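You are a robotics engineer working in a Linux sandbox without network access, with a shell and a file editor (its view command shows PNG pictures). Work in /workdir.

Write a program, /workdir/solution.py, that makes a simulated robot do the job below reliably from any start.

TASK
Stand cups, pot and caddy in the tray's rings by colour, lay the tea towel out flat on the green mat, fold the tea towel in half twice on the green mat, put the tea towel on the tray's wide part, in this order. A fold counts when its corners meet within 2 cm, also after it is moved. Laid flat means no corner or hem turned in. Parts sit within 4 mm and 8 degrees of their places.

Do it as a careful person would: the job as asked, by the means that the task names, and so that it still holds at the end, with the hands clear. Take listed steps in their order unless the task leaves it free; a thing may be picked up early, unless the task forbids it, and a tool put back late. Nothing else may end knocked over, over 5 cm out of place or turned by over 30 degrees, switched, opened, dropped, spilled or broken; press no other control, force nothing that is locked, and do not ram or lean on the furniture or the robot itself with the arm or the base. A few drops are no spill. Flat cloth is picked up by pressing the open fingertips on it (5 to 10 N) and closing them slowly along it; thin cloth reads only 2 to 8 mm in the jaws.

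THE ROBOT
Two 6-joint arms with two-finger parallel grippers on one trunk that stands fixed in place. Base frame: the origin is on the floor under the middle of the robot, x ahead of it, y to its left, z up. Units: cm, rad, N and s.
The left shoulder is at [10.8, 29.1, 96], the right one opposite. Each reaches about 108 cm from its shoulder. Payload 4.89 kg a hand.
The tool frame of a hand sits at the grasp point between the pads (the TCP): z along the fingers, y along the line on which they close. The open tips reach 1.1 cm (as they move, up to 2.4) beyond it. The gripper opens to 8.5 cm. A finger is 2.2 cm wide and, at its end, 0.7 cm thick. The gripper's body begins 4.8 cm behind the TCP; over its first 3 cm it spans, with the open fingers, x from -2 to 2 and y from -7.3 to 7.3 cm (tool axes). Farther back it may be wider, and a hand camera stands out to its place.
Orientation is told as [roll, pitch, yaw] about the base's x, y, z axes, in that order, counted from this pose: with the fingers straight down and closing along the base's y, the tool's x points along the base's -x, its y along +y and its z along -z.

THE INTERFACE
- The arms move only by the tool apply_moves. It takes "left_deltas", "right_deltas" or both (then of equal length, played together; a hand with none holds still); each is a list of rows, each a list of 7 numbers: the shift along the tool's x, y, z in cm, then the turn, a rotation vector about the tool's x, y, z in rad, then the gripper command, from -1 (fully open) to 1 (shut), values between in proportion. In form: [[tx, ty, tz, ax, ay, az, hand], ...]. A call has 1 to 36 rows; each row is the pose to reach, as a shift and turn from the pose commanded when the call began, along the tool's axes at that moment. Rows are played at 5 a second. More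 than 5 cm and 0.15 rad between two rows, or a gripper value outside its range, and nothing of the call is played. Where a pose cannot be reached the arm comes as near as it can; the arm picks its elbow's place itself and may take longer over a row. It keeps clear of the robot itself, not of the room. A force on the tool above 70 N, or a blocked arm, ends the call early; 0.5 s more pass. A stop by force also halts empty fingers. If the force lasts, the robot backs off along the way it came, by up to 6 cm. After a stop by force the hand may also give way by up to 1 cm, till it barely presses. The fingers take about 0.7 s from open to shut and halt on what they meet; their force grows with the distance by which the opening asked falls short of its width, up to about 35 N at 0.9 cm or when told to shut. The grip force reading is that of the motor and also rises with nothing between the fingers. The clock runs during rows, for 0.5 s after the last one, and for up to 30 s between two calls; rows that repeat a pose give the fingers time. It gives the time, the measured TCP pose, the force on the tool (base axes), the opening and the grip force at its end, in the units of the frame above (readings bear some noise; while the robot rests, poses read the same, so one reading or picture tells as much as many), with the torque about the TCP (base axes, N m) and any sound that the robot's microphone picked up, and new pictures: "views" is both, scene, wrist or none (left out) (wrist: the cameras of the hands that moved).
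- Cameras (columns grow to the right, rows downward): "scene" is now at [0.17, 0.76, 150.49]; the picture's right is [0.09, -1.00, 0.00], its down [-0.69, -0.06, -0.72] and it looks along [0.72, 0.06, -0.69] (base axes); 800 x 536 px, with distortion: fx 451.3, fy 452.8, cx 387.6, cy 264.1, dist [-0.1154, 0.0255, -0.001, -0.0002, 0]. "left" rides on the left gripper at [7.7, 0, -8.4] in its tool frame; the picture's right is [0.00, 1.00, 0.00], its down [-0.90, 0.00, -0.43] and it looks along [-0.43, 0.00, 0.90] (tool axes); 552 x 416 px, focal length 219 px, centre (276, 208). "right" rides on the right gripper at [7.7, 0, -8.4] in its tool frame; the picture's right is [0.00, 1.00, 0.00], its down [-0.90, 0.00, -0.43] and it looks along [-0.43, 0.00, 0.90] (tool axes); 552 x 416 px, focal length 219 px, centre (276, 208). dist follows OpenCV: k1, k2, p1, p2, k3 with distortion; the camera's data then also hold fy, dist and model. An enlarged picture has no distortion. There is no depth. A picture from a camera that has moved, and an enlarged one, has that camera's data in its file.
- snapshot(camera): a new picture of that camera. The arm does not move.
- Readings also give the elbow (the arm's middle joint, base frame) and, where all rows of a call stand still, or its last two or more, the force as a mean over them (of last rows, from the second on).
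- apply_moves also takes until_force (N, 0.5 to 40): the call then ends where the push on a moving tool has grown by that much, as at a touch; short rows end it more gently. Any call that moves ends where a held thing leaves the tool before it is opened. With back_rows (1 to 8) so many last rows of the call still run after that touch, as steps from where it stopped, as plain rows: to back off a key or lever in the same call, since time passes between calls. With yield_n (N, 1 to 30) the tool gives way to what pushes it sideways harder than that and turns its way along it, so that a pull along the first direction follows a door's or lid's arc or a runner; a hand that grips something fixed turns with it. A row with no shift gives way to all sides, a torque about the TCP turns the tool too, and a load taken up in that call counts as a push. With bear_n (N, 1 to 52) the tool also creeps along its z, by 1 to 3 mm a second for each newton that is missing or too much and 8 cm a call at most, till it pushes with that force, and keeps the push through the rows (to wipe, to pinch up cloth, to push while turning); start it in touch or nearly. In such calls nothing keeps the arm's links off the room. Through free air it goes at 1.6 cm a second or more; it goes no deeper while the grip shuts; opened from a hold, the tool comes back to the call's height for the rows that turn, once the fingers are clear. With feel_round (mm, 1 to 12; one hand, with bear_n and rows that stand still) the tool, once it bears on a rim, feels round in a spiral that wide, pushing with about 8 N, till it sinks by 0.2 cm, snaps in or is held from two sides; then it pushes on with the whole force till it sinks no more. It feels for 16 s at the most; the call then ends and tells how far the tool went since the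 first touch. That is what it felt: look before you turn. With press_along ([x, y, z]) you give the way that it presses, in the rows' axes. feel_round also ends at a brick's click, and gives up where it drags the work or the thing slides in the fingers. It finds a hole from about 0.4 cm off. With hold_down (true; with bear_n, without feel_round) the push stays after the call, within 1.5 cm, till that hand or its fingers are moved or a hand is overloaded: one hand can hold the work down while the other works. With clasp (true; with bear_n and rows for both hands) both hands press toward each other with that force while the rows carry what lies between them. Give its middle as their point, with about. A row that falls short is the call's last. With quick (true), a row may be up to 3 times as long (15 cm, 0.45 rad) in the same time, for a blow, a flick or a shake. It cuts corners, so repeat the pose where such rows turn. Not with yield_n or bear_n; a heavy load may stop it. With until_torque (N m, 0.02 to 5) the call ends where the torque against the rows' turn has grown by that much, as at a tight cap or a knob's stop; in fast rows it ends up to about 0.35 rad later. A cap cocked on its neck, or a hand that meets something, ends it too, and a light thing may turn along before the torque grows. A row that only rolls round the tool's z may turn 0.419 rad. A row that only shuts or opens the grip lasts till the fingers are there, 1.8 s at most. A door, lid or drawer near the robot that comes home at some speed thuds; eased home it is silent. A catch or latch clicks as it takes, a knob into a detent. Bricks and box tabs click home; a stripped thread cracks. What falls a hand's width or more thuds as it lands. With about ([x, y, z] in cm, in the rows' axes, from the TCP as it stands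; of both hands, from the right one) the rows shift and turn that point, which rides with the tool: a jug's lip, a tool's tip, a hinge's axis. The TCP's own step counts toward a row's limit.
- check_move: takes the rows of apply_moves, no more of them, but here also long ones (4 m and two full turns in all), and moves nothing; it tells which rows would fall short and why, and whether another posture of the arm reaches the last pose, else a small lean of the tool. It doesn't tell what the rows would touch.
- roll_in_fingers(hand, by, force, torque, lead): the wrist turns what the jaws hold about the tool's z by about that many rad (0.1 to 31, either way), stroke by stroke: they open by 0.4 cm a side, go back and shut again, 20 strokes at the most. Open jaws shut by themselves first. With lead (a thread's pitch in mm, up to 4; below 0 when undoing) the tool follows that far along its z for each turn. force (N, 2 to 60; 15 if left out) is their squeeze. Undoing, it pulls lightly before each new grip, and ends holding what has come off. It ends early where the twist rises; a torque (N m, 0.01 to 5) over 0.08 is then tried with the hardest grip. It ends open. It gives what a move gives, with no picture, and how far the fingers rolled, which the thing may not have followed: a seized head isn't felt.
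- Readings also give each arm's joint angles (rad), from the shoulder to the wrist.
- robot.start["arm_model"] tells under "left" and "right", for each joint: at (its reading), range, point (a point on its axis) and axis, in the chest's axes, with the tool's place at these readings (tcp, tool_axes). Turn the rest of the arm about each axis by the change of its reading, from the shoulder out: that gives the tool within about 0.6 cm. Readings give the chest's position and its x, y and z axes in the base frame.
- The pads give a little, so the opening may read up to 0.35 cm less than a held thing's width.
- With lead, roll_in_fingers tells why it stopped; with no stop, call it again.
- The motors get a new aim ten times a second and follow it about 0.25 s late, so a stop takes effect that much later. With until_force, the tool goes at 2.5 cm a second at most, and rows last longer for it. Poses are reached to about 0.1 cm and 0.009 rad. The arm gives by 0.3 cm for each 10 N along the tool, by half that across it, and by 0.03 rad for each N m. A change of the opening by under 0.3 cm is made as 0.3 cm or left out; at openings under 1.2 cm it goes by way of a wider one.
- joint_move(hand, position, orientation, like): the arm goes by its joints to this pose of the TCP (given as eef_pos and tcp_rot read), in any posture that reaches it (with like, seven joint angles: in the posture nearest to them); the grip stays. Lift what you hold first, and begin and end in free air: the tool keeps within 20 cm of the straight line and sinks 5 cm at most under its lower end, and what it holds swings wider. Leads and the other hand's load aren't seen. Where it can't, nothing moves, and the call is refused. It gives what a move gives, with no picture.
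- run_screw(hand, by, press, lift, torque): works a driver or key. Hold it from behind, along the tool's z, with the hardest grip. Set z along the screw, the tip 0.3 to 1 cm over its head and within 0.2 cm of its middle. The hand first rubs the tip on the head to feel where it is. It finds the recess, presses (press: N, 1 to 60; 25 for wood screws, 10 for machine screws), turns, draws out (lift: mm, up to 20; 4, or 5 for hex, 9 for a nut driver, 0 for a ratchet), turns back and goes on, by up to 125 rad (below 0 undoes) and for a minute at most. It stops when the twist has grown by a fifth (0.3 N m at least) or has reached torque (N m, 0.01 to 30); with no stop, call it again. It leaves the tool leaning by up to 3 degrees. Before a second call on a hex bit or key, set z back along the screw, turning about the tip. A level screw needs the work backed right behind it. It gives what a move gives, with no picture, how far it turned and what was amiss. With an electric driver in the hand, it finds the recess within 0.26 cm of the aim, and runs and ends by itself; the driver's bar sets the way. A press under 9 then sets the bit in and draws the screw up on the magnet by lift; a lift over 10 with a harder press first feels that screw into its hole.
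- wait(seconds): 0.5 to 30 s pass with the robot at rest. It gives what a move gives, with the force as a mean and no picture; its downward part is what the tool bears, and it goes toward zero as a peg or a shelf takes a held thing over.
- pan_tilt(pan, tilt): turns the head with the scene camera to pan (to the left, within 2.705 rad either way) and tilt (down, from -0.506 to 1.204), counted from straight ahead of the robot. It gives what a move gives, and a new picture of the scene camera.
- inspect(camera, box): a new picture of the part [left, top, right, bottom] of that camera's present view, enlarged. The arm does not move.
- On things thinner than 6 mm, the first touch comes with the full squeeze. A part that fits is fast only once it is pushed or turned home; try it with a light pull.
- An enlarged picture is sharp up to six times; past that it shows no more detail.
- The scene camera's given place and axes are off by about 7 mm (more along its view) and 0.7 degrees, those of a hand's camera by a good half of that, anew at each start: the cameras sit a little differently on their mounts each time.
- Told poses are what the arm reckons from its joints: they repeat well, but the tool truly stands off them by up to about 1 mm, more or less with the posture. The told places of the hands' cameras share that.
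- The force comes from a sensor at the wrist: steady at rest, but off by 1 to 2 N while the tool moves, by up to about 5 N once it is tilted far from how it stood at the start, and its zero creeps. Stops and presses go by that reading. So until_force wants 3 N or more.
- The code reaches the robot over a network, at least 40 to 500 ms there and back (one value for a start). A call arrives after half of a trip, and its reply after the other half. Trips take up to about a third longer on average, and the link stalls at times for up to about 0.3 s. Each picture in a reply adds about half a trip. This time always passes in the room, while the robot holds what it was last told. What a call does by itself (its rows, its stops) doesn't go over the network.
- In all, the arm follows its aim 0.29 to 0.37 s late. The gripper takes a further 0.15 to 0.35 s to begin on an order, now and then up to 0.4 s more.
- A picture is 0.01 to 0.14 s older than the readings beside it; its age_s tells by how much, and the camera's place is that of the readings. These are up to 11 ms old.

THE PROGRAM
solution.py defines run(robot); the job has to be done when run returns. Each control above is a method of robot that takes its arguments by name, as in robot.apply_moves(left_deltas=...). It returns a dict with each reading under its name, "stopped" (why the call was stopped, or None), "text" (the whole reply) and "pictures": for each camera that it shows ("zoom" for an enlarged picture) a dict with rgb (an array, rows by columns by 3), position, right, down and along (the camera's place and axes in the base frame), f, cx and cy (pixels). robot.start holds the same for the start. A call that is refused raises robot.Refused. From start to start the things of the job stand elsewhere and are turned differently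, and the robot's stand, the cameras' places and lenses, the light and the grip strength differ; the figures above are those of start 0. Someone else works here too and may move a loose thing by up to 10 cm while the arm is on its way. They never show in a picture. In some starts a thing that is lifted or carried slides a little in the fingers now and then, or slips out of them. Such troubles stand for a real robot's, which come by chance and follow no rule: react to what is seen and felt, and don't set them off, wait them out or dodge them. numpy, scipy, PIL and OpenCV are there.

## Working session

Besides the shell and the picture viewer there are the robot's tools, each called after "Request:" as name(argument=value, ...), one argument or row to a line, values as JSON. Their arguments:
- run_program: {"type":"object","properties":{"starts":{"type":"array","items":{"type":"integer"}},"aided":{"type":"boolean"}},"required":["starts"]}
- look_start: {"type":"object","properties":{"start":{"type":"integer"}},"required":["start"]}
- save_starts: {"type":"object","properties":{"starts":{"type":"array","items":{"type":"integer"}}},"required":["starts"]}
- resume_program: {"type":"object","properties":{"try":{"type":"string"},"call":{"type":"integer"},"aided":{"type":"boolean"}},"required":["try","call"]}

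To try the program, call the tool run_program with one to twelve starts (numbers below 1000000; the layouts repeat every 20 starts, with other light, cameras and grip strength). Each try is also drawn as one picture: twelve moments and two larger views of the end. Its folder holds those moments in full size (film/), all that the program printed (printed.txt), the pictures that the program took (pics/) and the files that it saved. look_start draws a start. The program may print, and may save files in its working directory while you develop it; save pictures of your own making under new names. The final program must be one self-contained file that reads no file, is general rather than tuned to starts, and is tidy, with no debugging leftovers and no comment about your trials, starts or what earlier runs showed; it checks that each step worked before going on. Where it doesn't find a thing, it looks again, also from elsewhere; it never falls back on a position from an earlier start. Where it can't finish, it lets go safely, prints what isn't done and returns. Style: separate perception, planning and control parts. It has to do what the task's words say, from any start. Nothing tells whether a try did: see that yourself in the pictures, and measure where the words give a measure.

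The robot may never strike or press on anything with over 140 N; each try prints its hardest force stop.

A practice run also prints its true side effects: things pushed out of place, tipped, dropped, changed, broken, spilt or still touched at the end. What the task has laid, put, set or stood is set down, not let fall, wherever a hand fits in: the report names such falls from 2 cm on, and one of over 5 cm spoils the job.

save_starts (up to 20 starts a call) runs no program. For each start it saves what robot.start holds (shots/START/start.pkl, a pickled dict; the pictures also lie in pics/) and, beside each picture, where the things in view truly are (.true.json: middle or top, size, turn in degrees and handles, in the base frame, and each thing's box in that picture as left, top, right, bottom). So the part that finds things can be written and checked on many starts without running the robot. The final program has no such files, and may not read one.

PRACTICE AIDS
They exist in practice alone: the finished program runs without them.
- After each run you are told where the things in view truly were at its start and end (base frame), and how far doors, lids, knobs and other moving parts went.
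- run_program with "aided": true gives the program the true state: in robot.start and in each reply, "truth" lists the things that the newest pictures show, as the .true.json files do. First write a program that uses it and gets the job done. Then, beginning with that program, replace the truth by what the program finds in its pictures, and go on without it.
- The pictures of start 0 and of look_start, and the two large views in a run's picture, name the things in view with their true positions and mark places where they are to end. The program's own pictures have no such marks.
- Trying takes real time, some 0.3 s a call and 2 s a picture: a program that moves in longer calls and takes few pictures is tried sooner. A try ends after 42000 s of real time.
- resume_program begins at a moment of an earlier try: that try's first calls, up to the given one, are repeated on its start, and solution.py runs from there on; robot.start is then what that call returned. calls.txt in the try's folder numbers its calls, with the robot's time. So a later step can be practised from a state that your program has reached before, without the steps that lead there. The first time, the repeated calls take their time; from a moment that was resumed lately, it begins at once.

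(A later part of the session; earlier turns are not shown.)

```bash
cd /workdir && wc -l src/*.py && cat build.sh
```

```text
    17 src/00_head.py
   195 src/10_geometry.py
   143 src/20_camera.py
   138 src/22_mat.py
   132 src/24_outlines.py
   367 src/26_things.py
   207 src/30_towel.py
   125 src/40_reach.py
   196 src/42_grasps.py
   151 src/44_pinches.py
    91 src/45_strokes.py
   110 src/46_tracks.py
    93 src/47_tow.py
   153 src/60_rig.py
   122 src/62_cloth.py
   118 src/70_table.py
   237 src/72_tea_set.py
   137 src/74_towel.py
   133 src/75_flat.py
   169 src/76_folds.py
    34 src/90_run.py
  3068 total
#!/bin/bash
# ./build.sh -> final solution.py ; ./build.sh dev [extra.py] -> with logging wrapper
cd /workdir
cat src/*.py > solution.py
if [ "$1" = dev ]; then
  sed '/^#EXTRA#/,$d' exp/dev.py >> solution.py
  shift; for f in "$@"; do cat "$f" >> solution.py; done
  sed '1,/^#EXTRA#/d' exp/dev.py >> solution.py
fi
python3 -m py_compile solution.py && wc -l solution.py; rm -rf __pycache__
```

```bash
cd /workdir && cat src/90_run.py src/76_folds.py
```

```text
# ======================================================================================
# The job as a whole
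# ======================================================================================

def withdraw(rig):
    """Opens the jaws where they are and takes the hands up and away."""
    for hand in HANDS:
        try:
            if rig.asked[hand] < rig.opening(hand) - 0.07:
                rig.grip([hand], min(rig.opening(hand) + 2.0, FULLY_OPEN))
            rig.rise([hand], PARKED[hand].position[2] - 10.0)
            rig.park([hand])
        except Trouble as trouble:
            print(f"The {hand} hand could not be taken away: {trouble}.")


def run(robot):
    rig = Rig(robot)
    to_do = ["stand cups, pot and caddy in their rings",
             "spread the towel, fold it twice and put it on the tray",
             "make sure that cups, pot and caddy still stand in their rings"]
    try:
        table = measure_table(rig)
        tea_set = seat_tea_set(rig, table)
        del to_do[0]
        fold_onto_tray(rig, table, tea_set)
        del to_do[0]
        seat_tea_set(rig, table, tea_set)
        print("Done.")
    except Trouble as trouble:
        print(f"Stopped: {trouble}. Not done: {'; '.join(to_do)}.")
    withdraw(rig)


# ======================================================================================
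# The job: folding the towel in half twice
# ======================================================================================

def fold_first(rig, table, flat):
    """Halves the towel's length: lifts it by its middle line so that the halves hang together,
    and lays them out with the crease on the left. Returns a new look at it.

    The hands lean with the cloth: round a sharp bend at the fingers, the halves would shift.
    """
    pinches = plan_crease(rig.arms, flat, table.z)
    take_cloth(rig, pinches, table.clear_z)
    hold, hang, lean = Hold(pinches), TOWEL_LENGTH / 2 - 0.7, 0.6
    hold.span -= 0.2
    travel, x, base = hang + 10.5, flat_middle(table)[0] - 1.5, rig.arms["right"].base
    in_reach = base[1] + math.sqrt(max(88.0 ** 2 - (x + hold.span / 2 - base[0]) ** 2, 0.0))
    first = np.array([x, np.clip(in_reach, table.mat.centre[1], table.left_y - 6.0) - travel])
    carry_cloth(rig, hold.paths(hold.lifting(first, math.pi, table.z, hang + 2.8)), STEADY)
    carry_cloth(rig, hold.paths([
        (first + gone * LEFTWARD, table.z + height, math.pi, -lean * min(gone / hang, 1.0) * LEFTWARD)
        for gone, height in laying_track(hang, travel, 1.0 + lean)[1:]]), 2.5)
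    release_cloth(rig, HANDS, table.clear_z)
    half = look_at_mat(rig, table)
    if not half.is_folded_to(TOWEL_WIDTH, TOWEL_LENGTH / 2, 1.2) or half.corners[0].lack > 0.75:
        raise Trouble("the towel's corners do not meet after the first fold")
    for corner in half.corners[:2]:
        scoop_cloth(rig, {"right": plan_scoop(rig.arms["right"], corner, table.z + 0.5)}, table.clear_z)
    return half


def grip_near_hems(rig, table, half):
    """Slides the half-folded towel till its near hems hang over the table's edge and takes both
    by their faces, which a pinch from above can't. Returns the grips."""
    goal = np.array([table.edge_x - OVERHANG + TOWEL_WIDTH,
                     min(table.left_y - 2.0 - TOWEL_LENGTH / 4, 0.0)])
    for _ in range(5):
        if half.area < 0.3 * TOWEL_AREA or abs(half.quadrangle.breadths[0] - TOWEL_LENGTH / 2) > 1.5:
            break
        outline = half.quadrangle
        if (np.abs(outline.point(1, 0) - goal) > (0.6, 2.0)).any() or abs(outline.heading) > 0.035:
            half = hang_over_edge(rig, table, half, OVERHANG, goal[1])
            continue
        grips = plan_hem_grips(outline.point(-1, 0)[1], outline.breadths[1] - 4.6, table.z)
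        if take_hem(rig, grips, hem_approach(table.edge_x, OVERHANG + 0.1, 2.7, 0.42), table.clear_z):
            return grips
        half = look_at_mat(rig, table)
    raise Trouble("the half-folded towel's hems could not be gripped")


def sight_far_corner(rig, table, hand, expected):
    """Where the far corner lies ahead of a hand that has the near one in the air."""
    axes = np.array([AHEAD, SIDE[hand] * LEFTWARD])
    patch = Rectangle(expected - (1.0, 1.2) @ axes, AHEAD, 12.0, 8.0)
    view = rig.look(hand, at_height(patch.corners(1.0), table.z))
    ahead, outward = axes @ (TowelView(view, patch, table.z + 0.15, is_green).outline - expected).T
    hem, side = ahead[outward < -1.2], outward[ahead > -4.0]
    if min(len(hem), len(side)) == 0 or max(abs(hem.max()), 1.5 * abs(side.max())) > 3.0:
        return expected
    return expected + [np.median(edge[edge > edge.max() - 0.8]) for edge in (hem, side)] @ axes


def fold_second(rig, table, half):
    """Halves the towel's width: carries the near hems over to the far ones. Returns a new look.

    Drawn taut toward the robot, the cloth's length up to the far hem tells how much of it the
    jaws hold. The open end's layers may lie a little apart; then their middle counts.
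    """
    layers_apart = np.array([0.0, max(half.quadrangle.depths[0] - half.quadrangle.depths[1], 0.0)])
    grips = grip_near_hems(rig, table, half)
    taut_x, usual_length = max(table.edge_x - 6.2, NEAREST_TIP_X), TOWEL_WIDTH - 3.4
    carry_cloth(rig, grip_paths(grips, [(taut_x, 3.0, 0.95, 0.0)]), GENTLE)
    stretch = pull_taut(rig, TOWEL_LENGTH / 2, 0.15) - 0.5 - grips["left"].lane + grips["right"].lane
    for hand, grip in grips.items():
        grip.lane += SIDE[hand] * stretch / 2
    crease_x, radius = taut_x + usual_length - TOWEL_WIDTH / 2, usual_length + 0.9 - TOWEL_WIDTH / 2
    carry_cloth(rig, grip_paths(grips, [(crease_x - 0.58 * radius, 0.58 * radius, 1.1, 0.0),
                                        (crease_x, 0.95 * radius, 1.55, 0.0)]), 1.5)
    expected = np.array([(taut_x + usual_length, grips[hand].lane + 2.0 * SIDE[hand]) for hand in HANDS])
    far = np.array([sight_far_corner(rig, table, *pair) for pair in zip(HANDS, expected)])
    for grip in grips.values():
        grip.lane += (far - expected)[1, 1]
    far_x = far[:, 0] - layers_apart / 2
    last_x = 2 * far_x - taut_x - TOWEL_WIDTH + 0.1
    pitch = steepest_pitch(rig.arms, grips, last_x, 1.9, 2.15)
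    carry_cloth(rig, grip_paths(grips, [(last_x - 0.4 * radius, 0.6 * radius, min(pitch, 1.9), 0.0),
                                        (last_x, 1.9, pitch, 0.0)]), 1.2)
    opening, wiping = hem_release(last_x, pitch, far_x)
    work_jaws(rig, grips, opening)
    rig.move(grip_paths(grips, wiping), 0.35)
    rig.rise(HANDS, table.clear_z)
    packet = look_at_mat(rig, table)
    if not packet.is_folded_to(TOWEL_LENGTH / 2, TOWEL_WIDTH / 2, 1.2):
        raise Trouble("the towel's corners do not meet after the second fold")
    return packet


# ======================================================================================
# The job: putting the folded towel on the tray
# ======================================================================================

TOWEL_TIME = 1500.0


def sight_tray(rig, table, tea_set):
    """Looks with the head whether the tray still stands where it did, and notes it if not."""
    view = rig.look("scene", at_height(tea_set.tray.footprint.corners(8.0), table.z))
    if refine_tray([view], tea_set.tray, tea_set.things)[1] < 0.35:
        tea_set.tray = find_tray([view], *table.tray_side, table.z) or tea_set.tray


def grip_closed_end(rig, table, packet, swing):
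    """Turns and slides the packet till its closed end hangs over the table's edge, and takes that
    end by its faces. A pinch would raise a pleat and let the layers shift. Returns the grip."""
    middle, angle = packet.quadrangle.point(0, 0), packet.quadrangle.bearing - math.pi
    goal_x = table.edge_x - PACKET_OVERHANG + TOWEL_LENGTH / 4
    for _ in range(5):
        if abs(middle[0] - goal_x) > 0.7 or abs(angle) > 0.06:
            stroke = plan_packet_overhang(rig.arms["left"], middle, angle, table.edge_x, table.z + 0.3)
            slide_cloth(rig, {"left": stroke}, WIDE_OPENING, table.clear_z)
        else:
            grip = FaceGrip(table.z, middle[1], swing, -1)
            approach = hem_approach(table.edge_x, PACKET_OVERHANG, 1.9, 0.33)
            if take_hem(rig, {"left": grip}, approach, table.clear_z):
                return grip
        packet = look_at_mat(rig, table)
        if packet.area < 0.1 * TOWEL_AREA or abs(packet.quadrangle.breadths[0] - TOWEL_WIDTH / 2) > 1.5:
            break
        angle = packet.quadrangle.heading
        middle = packet.quadrangle.point(1, 0) - TOWEL_LENGTH / 4 * heading(angle)
    raise Trouble("the folded towel could not be gripped")


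def look_at_wide_part(rig, tray):
    place = tray.wide_part
    rig.preset(["left"], FULLY_OPEN)
    rig.go("left", rig.arms["left"].viewpoint(at_height(place.centre, tray.floor_z), 38.0))
    return TowelView(rig.look("left", at_height(place.corners(2.0), tray.floor_z)), place,
                     tray.floor_z + 0.2, is_brownish)


def put_on_tray(rig, table, tea_set, packet):
    rig.park(HANDS)
    sight_tray(rig, table, tea_set)
    tow = plan_tow(rig.arms, tea_set.obstacles_for(None), table.edge_x, packet.quadrangle.point(0, 0)[1])
    held_y = grip_closed_end(rig, table, packet, tow.grip.swing).lane
    slide_held_cloth(rig, tow.lining_up(held_y), table.clear_z)
    carry_cloth(rig, grip_paths({"left": tow.grip}, tow.towing()), 1.2)
    work_jaws(rig, {"left": tow.grip}, tow.letting_go())
    release_cloth(rig, ["left"], table.z + 9.5)
    rig.go("left", rig.pose("left").shifted((-7.0, 0.0, 2.5)))  # out from under the window sill
    if not look_at_wide_part(rig, tea_set.tray).is_folded_to(TOWEL_LENGTH / 2, TOWEL_WIDTH / 2, 1.3):
        raise Trouble("the towel does not lie folded on the tray")


def fold_onto_tray(rig, table, tea_set):
    """Spreads, folds and moves the towel; begins anew if a fold or the move goes wrong."""
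    deadline = rig.time + TOWEL_TIME
    while rig.time < deadline:
        flat = lay_flat(rig, table, tea_set, deadline)
        try:
            packet = fold_second(rig, table, fold_first(rig, table, flat))
            put_on_tray(rig, table, tea_set, packet)
            return
        except Trouble as trouble:
            print(f"Beginning anew with the towel: {trouble}.")
            free_hands(rig, table)
    raise Trouble("the towel could not be folded and put on the tray")
```

```bash
cd /workdir && cat src/30_towel.py && cat exp/x1.py && cat tmp/t115.py
```

```text
# ======================================================================================
# Perception: the towel
# ======================================================================================

TOWEL_LENGTH, TOWEL_WIDTH = 43.3, 29.4
TOWEL_AREA = TOWEL_LENGTH * TOWEL_WIDTH
STRIPE_PITCH, STRIPE_WIDTH = 4.92, 1.03
CORNER_LEEWAY = 0.85


def thin_blue(rgb, seen, cell):
    """Which cells of a top view are blue and too narrow for anything but a stripe."""
    blue = is_blue(rgb) & seen
    return blue & ~opened(blue, 2.0 / cell)


def stripe_spots(view, low, high, z, spacing=2.0):
    """Places at height z in a region where the towel's stripes are seen: thin blue amid white."""
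    top = TopView(view, low, high, z, 0.25)
    amid_white = ndimage.uniform_filter(np.float32(is_white(top.rgb)), 21) > 0.2
    stripes = thin_blue(top.rgb, top.seen, top.cell) & amid_white
    spots = top.grid[stripes & heaviest_patch(closed(stripes, 12), stripes)]
    return spacing * np.unique(np.rint(spots / spacing), axis=0)


def stripes_end(spots, outward):
    """Where the stripes of a heap end on one side, and the way that they run there."""
    near_end = spots[spots @ outward > (spots @ outward).max() - 5.0]
    gaps = (near_end[:, None] - near_end).reshape(-1, 2)
    gaps = gaps[np.linalg.norm(gaps, axis=1) < 3.0]
    way = np.linalg.eigh(gaps.T @ gaps + 0.1 * len(gaps) * np.outer(outward, outward))[1][:, 1]
    way = way * np.sign(way @ outward)
    last = near_end[near_end @ way > (near_end @ way).max() - 3.0] @ left_of(way)
    return (near_end @ way).max() * way + (last.min() + last.max()) / 2 * left_of(way), way


@dataclass(eq=False)
class Tip:
    """A point of the towel's outline that juts out, with the directions of its two edges.

    likeness (0 to 1) tells how much it looks like one of the towel's own corners; then
    `along` follows the long hem.
    """
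    place: np.ndarray
    along: np.ndarray
    across: np.ndarray
    likeness: float


@dataclass
class Corner:
    """Where a corner of the spread towel belongs, and how far inward of that the cloth begins."""
    place: np.ndarray
    inward: np.ndarray
    lack: float

    @property
    def is_turned_in(self):
        return self.lack > CORNER_LEEWAY


class TowelView:
    """The towel's outline and stripes, as one view shows them on a plain, level ground."""

    CELL = 0.15

    def __init__(self, view, ground, z, has_ground_colour):
        corners = ground.corners(2.0)
        self.top = top = TopView(view, corners.min(axis=0), corners.max(axis=0), z + 0.15, self.CELL)
        rgb = cv2.GaussianBlur(top.rgb, (0, 0), 0.8)
        within = (ground.margin(top.grid) > 0.35) & top.seen
        self.stripes = thin_blue(rgb, within, self.CELL)
        self.bare = has_ground_colour(rgb) & within
        if self.bare.any():
            tints = np.stack(chroma(rgb), axis=-1)
            usual = np.median(tints[self.bare], axis=0)
            self.bare &= tints @ usual > usual @ usual / 2
        cloth = heaviest_patch(opened(within & ~self.bare, 2), self.stripes)
        self.outline = self.trace_outline(cloth) if (cloth & self.stripes).any() else np.zeros((0, 2))
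        cloth = np.zeros(cloth.shape, np.uint8)
        if len(self.outline):
            self.outline = self.sharpened(self.outline, view, z + 0.15)
            cv2.fillPoly(cloth, [np.int32(np.rint((self.outline - top.low) / self.CELL))[:, ::-1]], 1)
        self.area = cloth.sum() * self.CELL ** 2
        self.is_open = self.area > 0.75 * TOWEL_AREA
        self.depth = (ndimage.distance_transform_edt(cloth)
                      - ndimage.distance_transform_edt(1 - cloth)) * self.CELL

    def trace_outline(self, cloth, step=0.2):
        """Evenly spaced points round the cloth, counterclockwise."""
        contours = cv2.findContours(np.uint8(cloth), cv2.RETR_EXTERNAL, cv2.CHAIN_APPROX_NONE)[0]
        points = self.top.place(max(contours, key=len)[::-1, 0, ::-1])
        points = ndimage.gaussian_filter1d(points, 1.0, axis=0, mode="wrap")
        if cv2.contourArea(np.float32(points), oriented=True) < 0:
            points = points[::-1]
        travelled = np.r_[0, np.cumsum(np.linalg.norm(np.diff(points, axis=0), axis=1))]
        stations = np.arange(0, travelled[-1], step)
        return np.stack([np.interp(stations, travelled, axis) for axis in points.T], axis=1)

    @staticmethod
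    def sharpened(outline, view, z):
        """The outline, moved sideways to where the picture changes most steeply."""
        tangents = ndimage.gaussian_filter1d(outline, 2.0, axis=0, order=1, mode="wrap")
        normals = tangents[:, ::-1] * (1, -1) / (np.linalg.norm(tangents, axis=1)[:, None] + 1e-9)
        offsets = np.arange(-0.9, 0.61, 0.05)
        colours = view.sample(view.rgb, at_height(
            outline[:, None] + offsets[:, None] * normals[:, None], z))[0]
        steepness = np.linalg.norm(ndimage.gaussian_filter1d(colours, 1.5, axis=1, order=1), axis=2)
        shifts = offsets[np.argmax(steepness * (np.abs(offsets + 0.1) < 0.45), axis=1)]
        return outline + ndimage.median_filter(shifts, 7, mode="wrap")[:, None] * normals

    def quadrangle(self):
        return Quadrangle.fitting(self.outline)

    def corners(self):
        """The quadrangle's corners, each with how much of it is missing from the outline."""
        corners = []
        for place, following in self.quadrangle.sides:
            ways = np.array([rotated(unit(following - place), angle)
                             for angle in np.linspace(0.35, 1.22, 30)])
            lacks = ((self.outline - place) @ ways.T).min(axis=0)
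            corners.append(Corner(place, ways[np.argmax(lacks)], lacks.max()))
        return corners

    @property
    def corner_lack(self):
        return max(corner.lack for corner in self.corners)

    def compare_corners(self, other):
        """Takes in a view from another side: a corner that stands up may look whole from one."""
        if other.area > 0.9 * self.area:
            for corner, same in zip(self.corners, other.corners):
                corner.lack = max(corner.lack, same.lack)

    @property
    def hem_lack(self):
        """How much of its width is missing, as when a long hem is turned in."""
        return TOWEL_WIDTH - self.quadrangle.depths.min()

    def is_spread(self, hem_leeway=1.0):
        """Whether the towel shows its full size, with at most small corners turned in."""
        if self.area < (0.985 - 0.035 * hem_leeway) * TOWEL_AREA:
            return False
        outline = self.quadrangle
        lack = max(TOWEL_LENGTH - outline.breadths.min(), outline.misfit(self.outline))
        return lack < 1.0 and self.hem_lack < hem_leeway and self.corner_lack < 3.6

    def is_folded_to(self, length, width, leeway):
        """Whether the outline is that of layers which lie on each other and have this size."""
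        if self.area < 0.85 * length * width:
            return False
        outline = self.quadrangle
        shorter, longer = sorted((outline.depths, outline.breadths), key=sum)
        return max(*(longer - length), *(shorter - width), outline.misfit(self.outline)) < leeway

    def stripe_normals(self):
        """The direction across each stripe as a complex number of twice its angle; else zero."""
        dx, dy = np.gradient(ndimage.gaussian_filter(np.float32(self.stripes), 2.0))
        doubled = ndimage.gaussian_filter((dx + 1j * dy) ** 2, 4.0)
        return self.stripes * doubled / (np.abs(doubled) + 1e-9)

    def striped_share(self, start, end):
        """The share of a line beside which stripes run along it, as they do by an open long hem."""
        across = left_of(unit(end - start))
        normals = self.top.lookup(self.stripe_normals, np.linspace(start, end, 24)[2:-2, None]
                                  + np.arange(-5.5, 5.6, 0.3)[:, None] * across)
        return ((normals / complex(*across) ** 2).real > 0.8).any(axis=1).mean()

    def tips(self):
        """The outline's jutting points."""
        ahead, behind = (np.roll(self.outline, shift, axis=0) - self.outline for shift in (-10, 10))
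        angles = (np.arctan2(*behind.T[::-1]) - np.arctan2(*ahead.T[::-1])) % (2 * math.pi)
        sharpest = (angles == ndimage.minimum_filter1d(angles, 15, mode="wrap")) & (angles < 2.35)
        return [self.tip_at(index) for index in np.flatnonzero(sharpest)]

    def tip_at(self, index):
        """The tip at a point of the outline, read as the kind of corner that it resembles most."""
        sides = [self.outline.take(index + way * np.arange(3, 19), axis=0, mode="wrap")
                 for way in (1, -1)]
        lines = [(side.mean(axis=0), unit(side[8:].mean(axis=0) - side[:8].mean(axis=0)))
                 for side in sides]
        (a, first), (b, second) = lines
        crossing = a + first * np.linalg.lstsq(np.c_[first, -second], b - a, rcond=None)[0][0]
        place = crossing if distance(crossing, self.outline[index]) < 0.8 else self.outline[index]
        bend = max(np.abs((side - middle) @ left_of(way)).max()
                   for side, (middle, way) in zip(sides, lines))
        squareness = math.exp(-(first @ second / 0.45) ** 2 - (bend / 0.5) ** 2)
        squareness *= self.top.lookup(self.bare, place - 0.7 * unit(first + second))
        return max((Tip(place, along, across, squareness * self.match(place, along, across, blue_hem))
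                    for along, across in ((first, second), (second, first))
                    for blue_hem in (True, False)), key=lambda tip: tip.likeness)

    def match(self, corner, along, across, blue_hem):
        """How well (0 to 1) the stripes next to a point are those at a corner of the towel."""
        def blue_at(depths):
            runs = np.linspace(0.6, 3.6, 11)[:, None, None]
            return self.top.lookup(self.stripes, corner + runs * along + depths[:, None] * across)

        white_width = TOWEL_WIDTH % STRIPE_PITCH - STRIPE_WIDTH
        stripe = (0.0 if blue_hem else white_width) + STRIPE_WIDTH * np.array([0.15, 0.5, 0.85])
        gap = (STRIPE_WIDTH if blue_hem else 0.0) + np.linspace(0.5, white_width - 0.7, 6)
        return float(blue_at(stripe).any(axis=1).mean() * (1 - blue_at(gap).mean()) ** 4)
# close looks at the packet's open corner (resume right after the PACKET look)
def _from():
    return open('/workdir/tmp/resume_from').read().strip()
def run(robot):
    rig, table, st = _restore(robot, _from())
    packet = look_at_mat(rig, table); corner = at_height(packet.quadrangle.corners[1] + (-1.0, 1.0), table.z + 0.5)
    log('CORNER', corner, _tz())
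    frame = at_height(Rectangle(corner[:2], AHEAD, 8, 8).corners(), table.z + 0.5); out = []
    rig.preset(['right'], FULLY_OPEN)
    for standoff, yaw, tilt in ((20, 0.0, -0.24), (18, 0.0, 0.55), (18, 1.57, 0.3), (16, 1.57, 0.8), (18, 2.35, 0.3), (16, 2.35, 0.75), (18, 3.1, 0.4)):
        try:
            rig.go('right', rig.arms['right'].viewpoint(corner, standoff, yaw, tilt))
            out.append(rig.picture('right', frame))
        except Trouble as e: log('skip', yaw, tilt, e)
    _pickle.dump(dict(pics=out, corner=corner, mount=rig.mounts['right'], white=rig.whites['right'], truth=TRUTH['tea towel']['own_corners']), open('close.pkl', 'wb'))
exec(open('/workdir/tmp/load.py').read())
ims=[]
for run in sys.argv[1:]:
    d=pickle.load(open(f'runs/{run}/close.pkl','rb'))
    for p in d['pics']:
        v=View(p,d['mount'],d['white']); im=np.ascontiguousarray((v.rgb-30)*200/np.percentile(v.rgb-30,90))
        for c in d['truth']: cv2.circle(im,tuple(int(x) for x in v.project(c)[0]),3,(255,0,0),1)
        ims.append(cv2.resize(im,(400,300),interpolation=cv2.INTER_AREA))
save(tile(ims,4))
```

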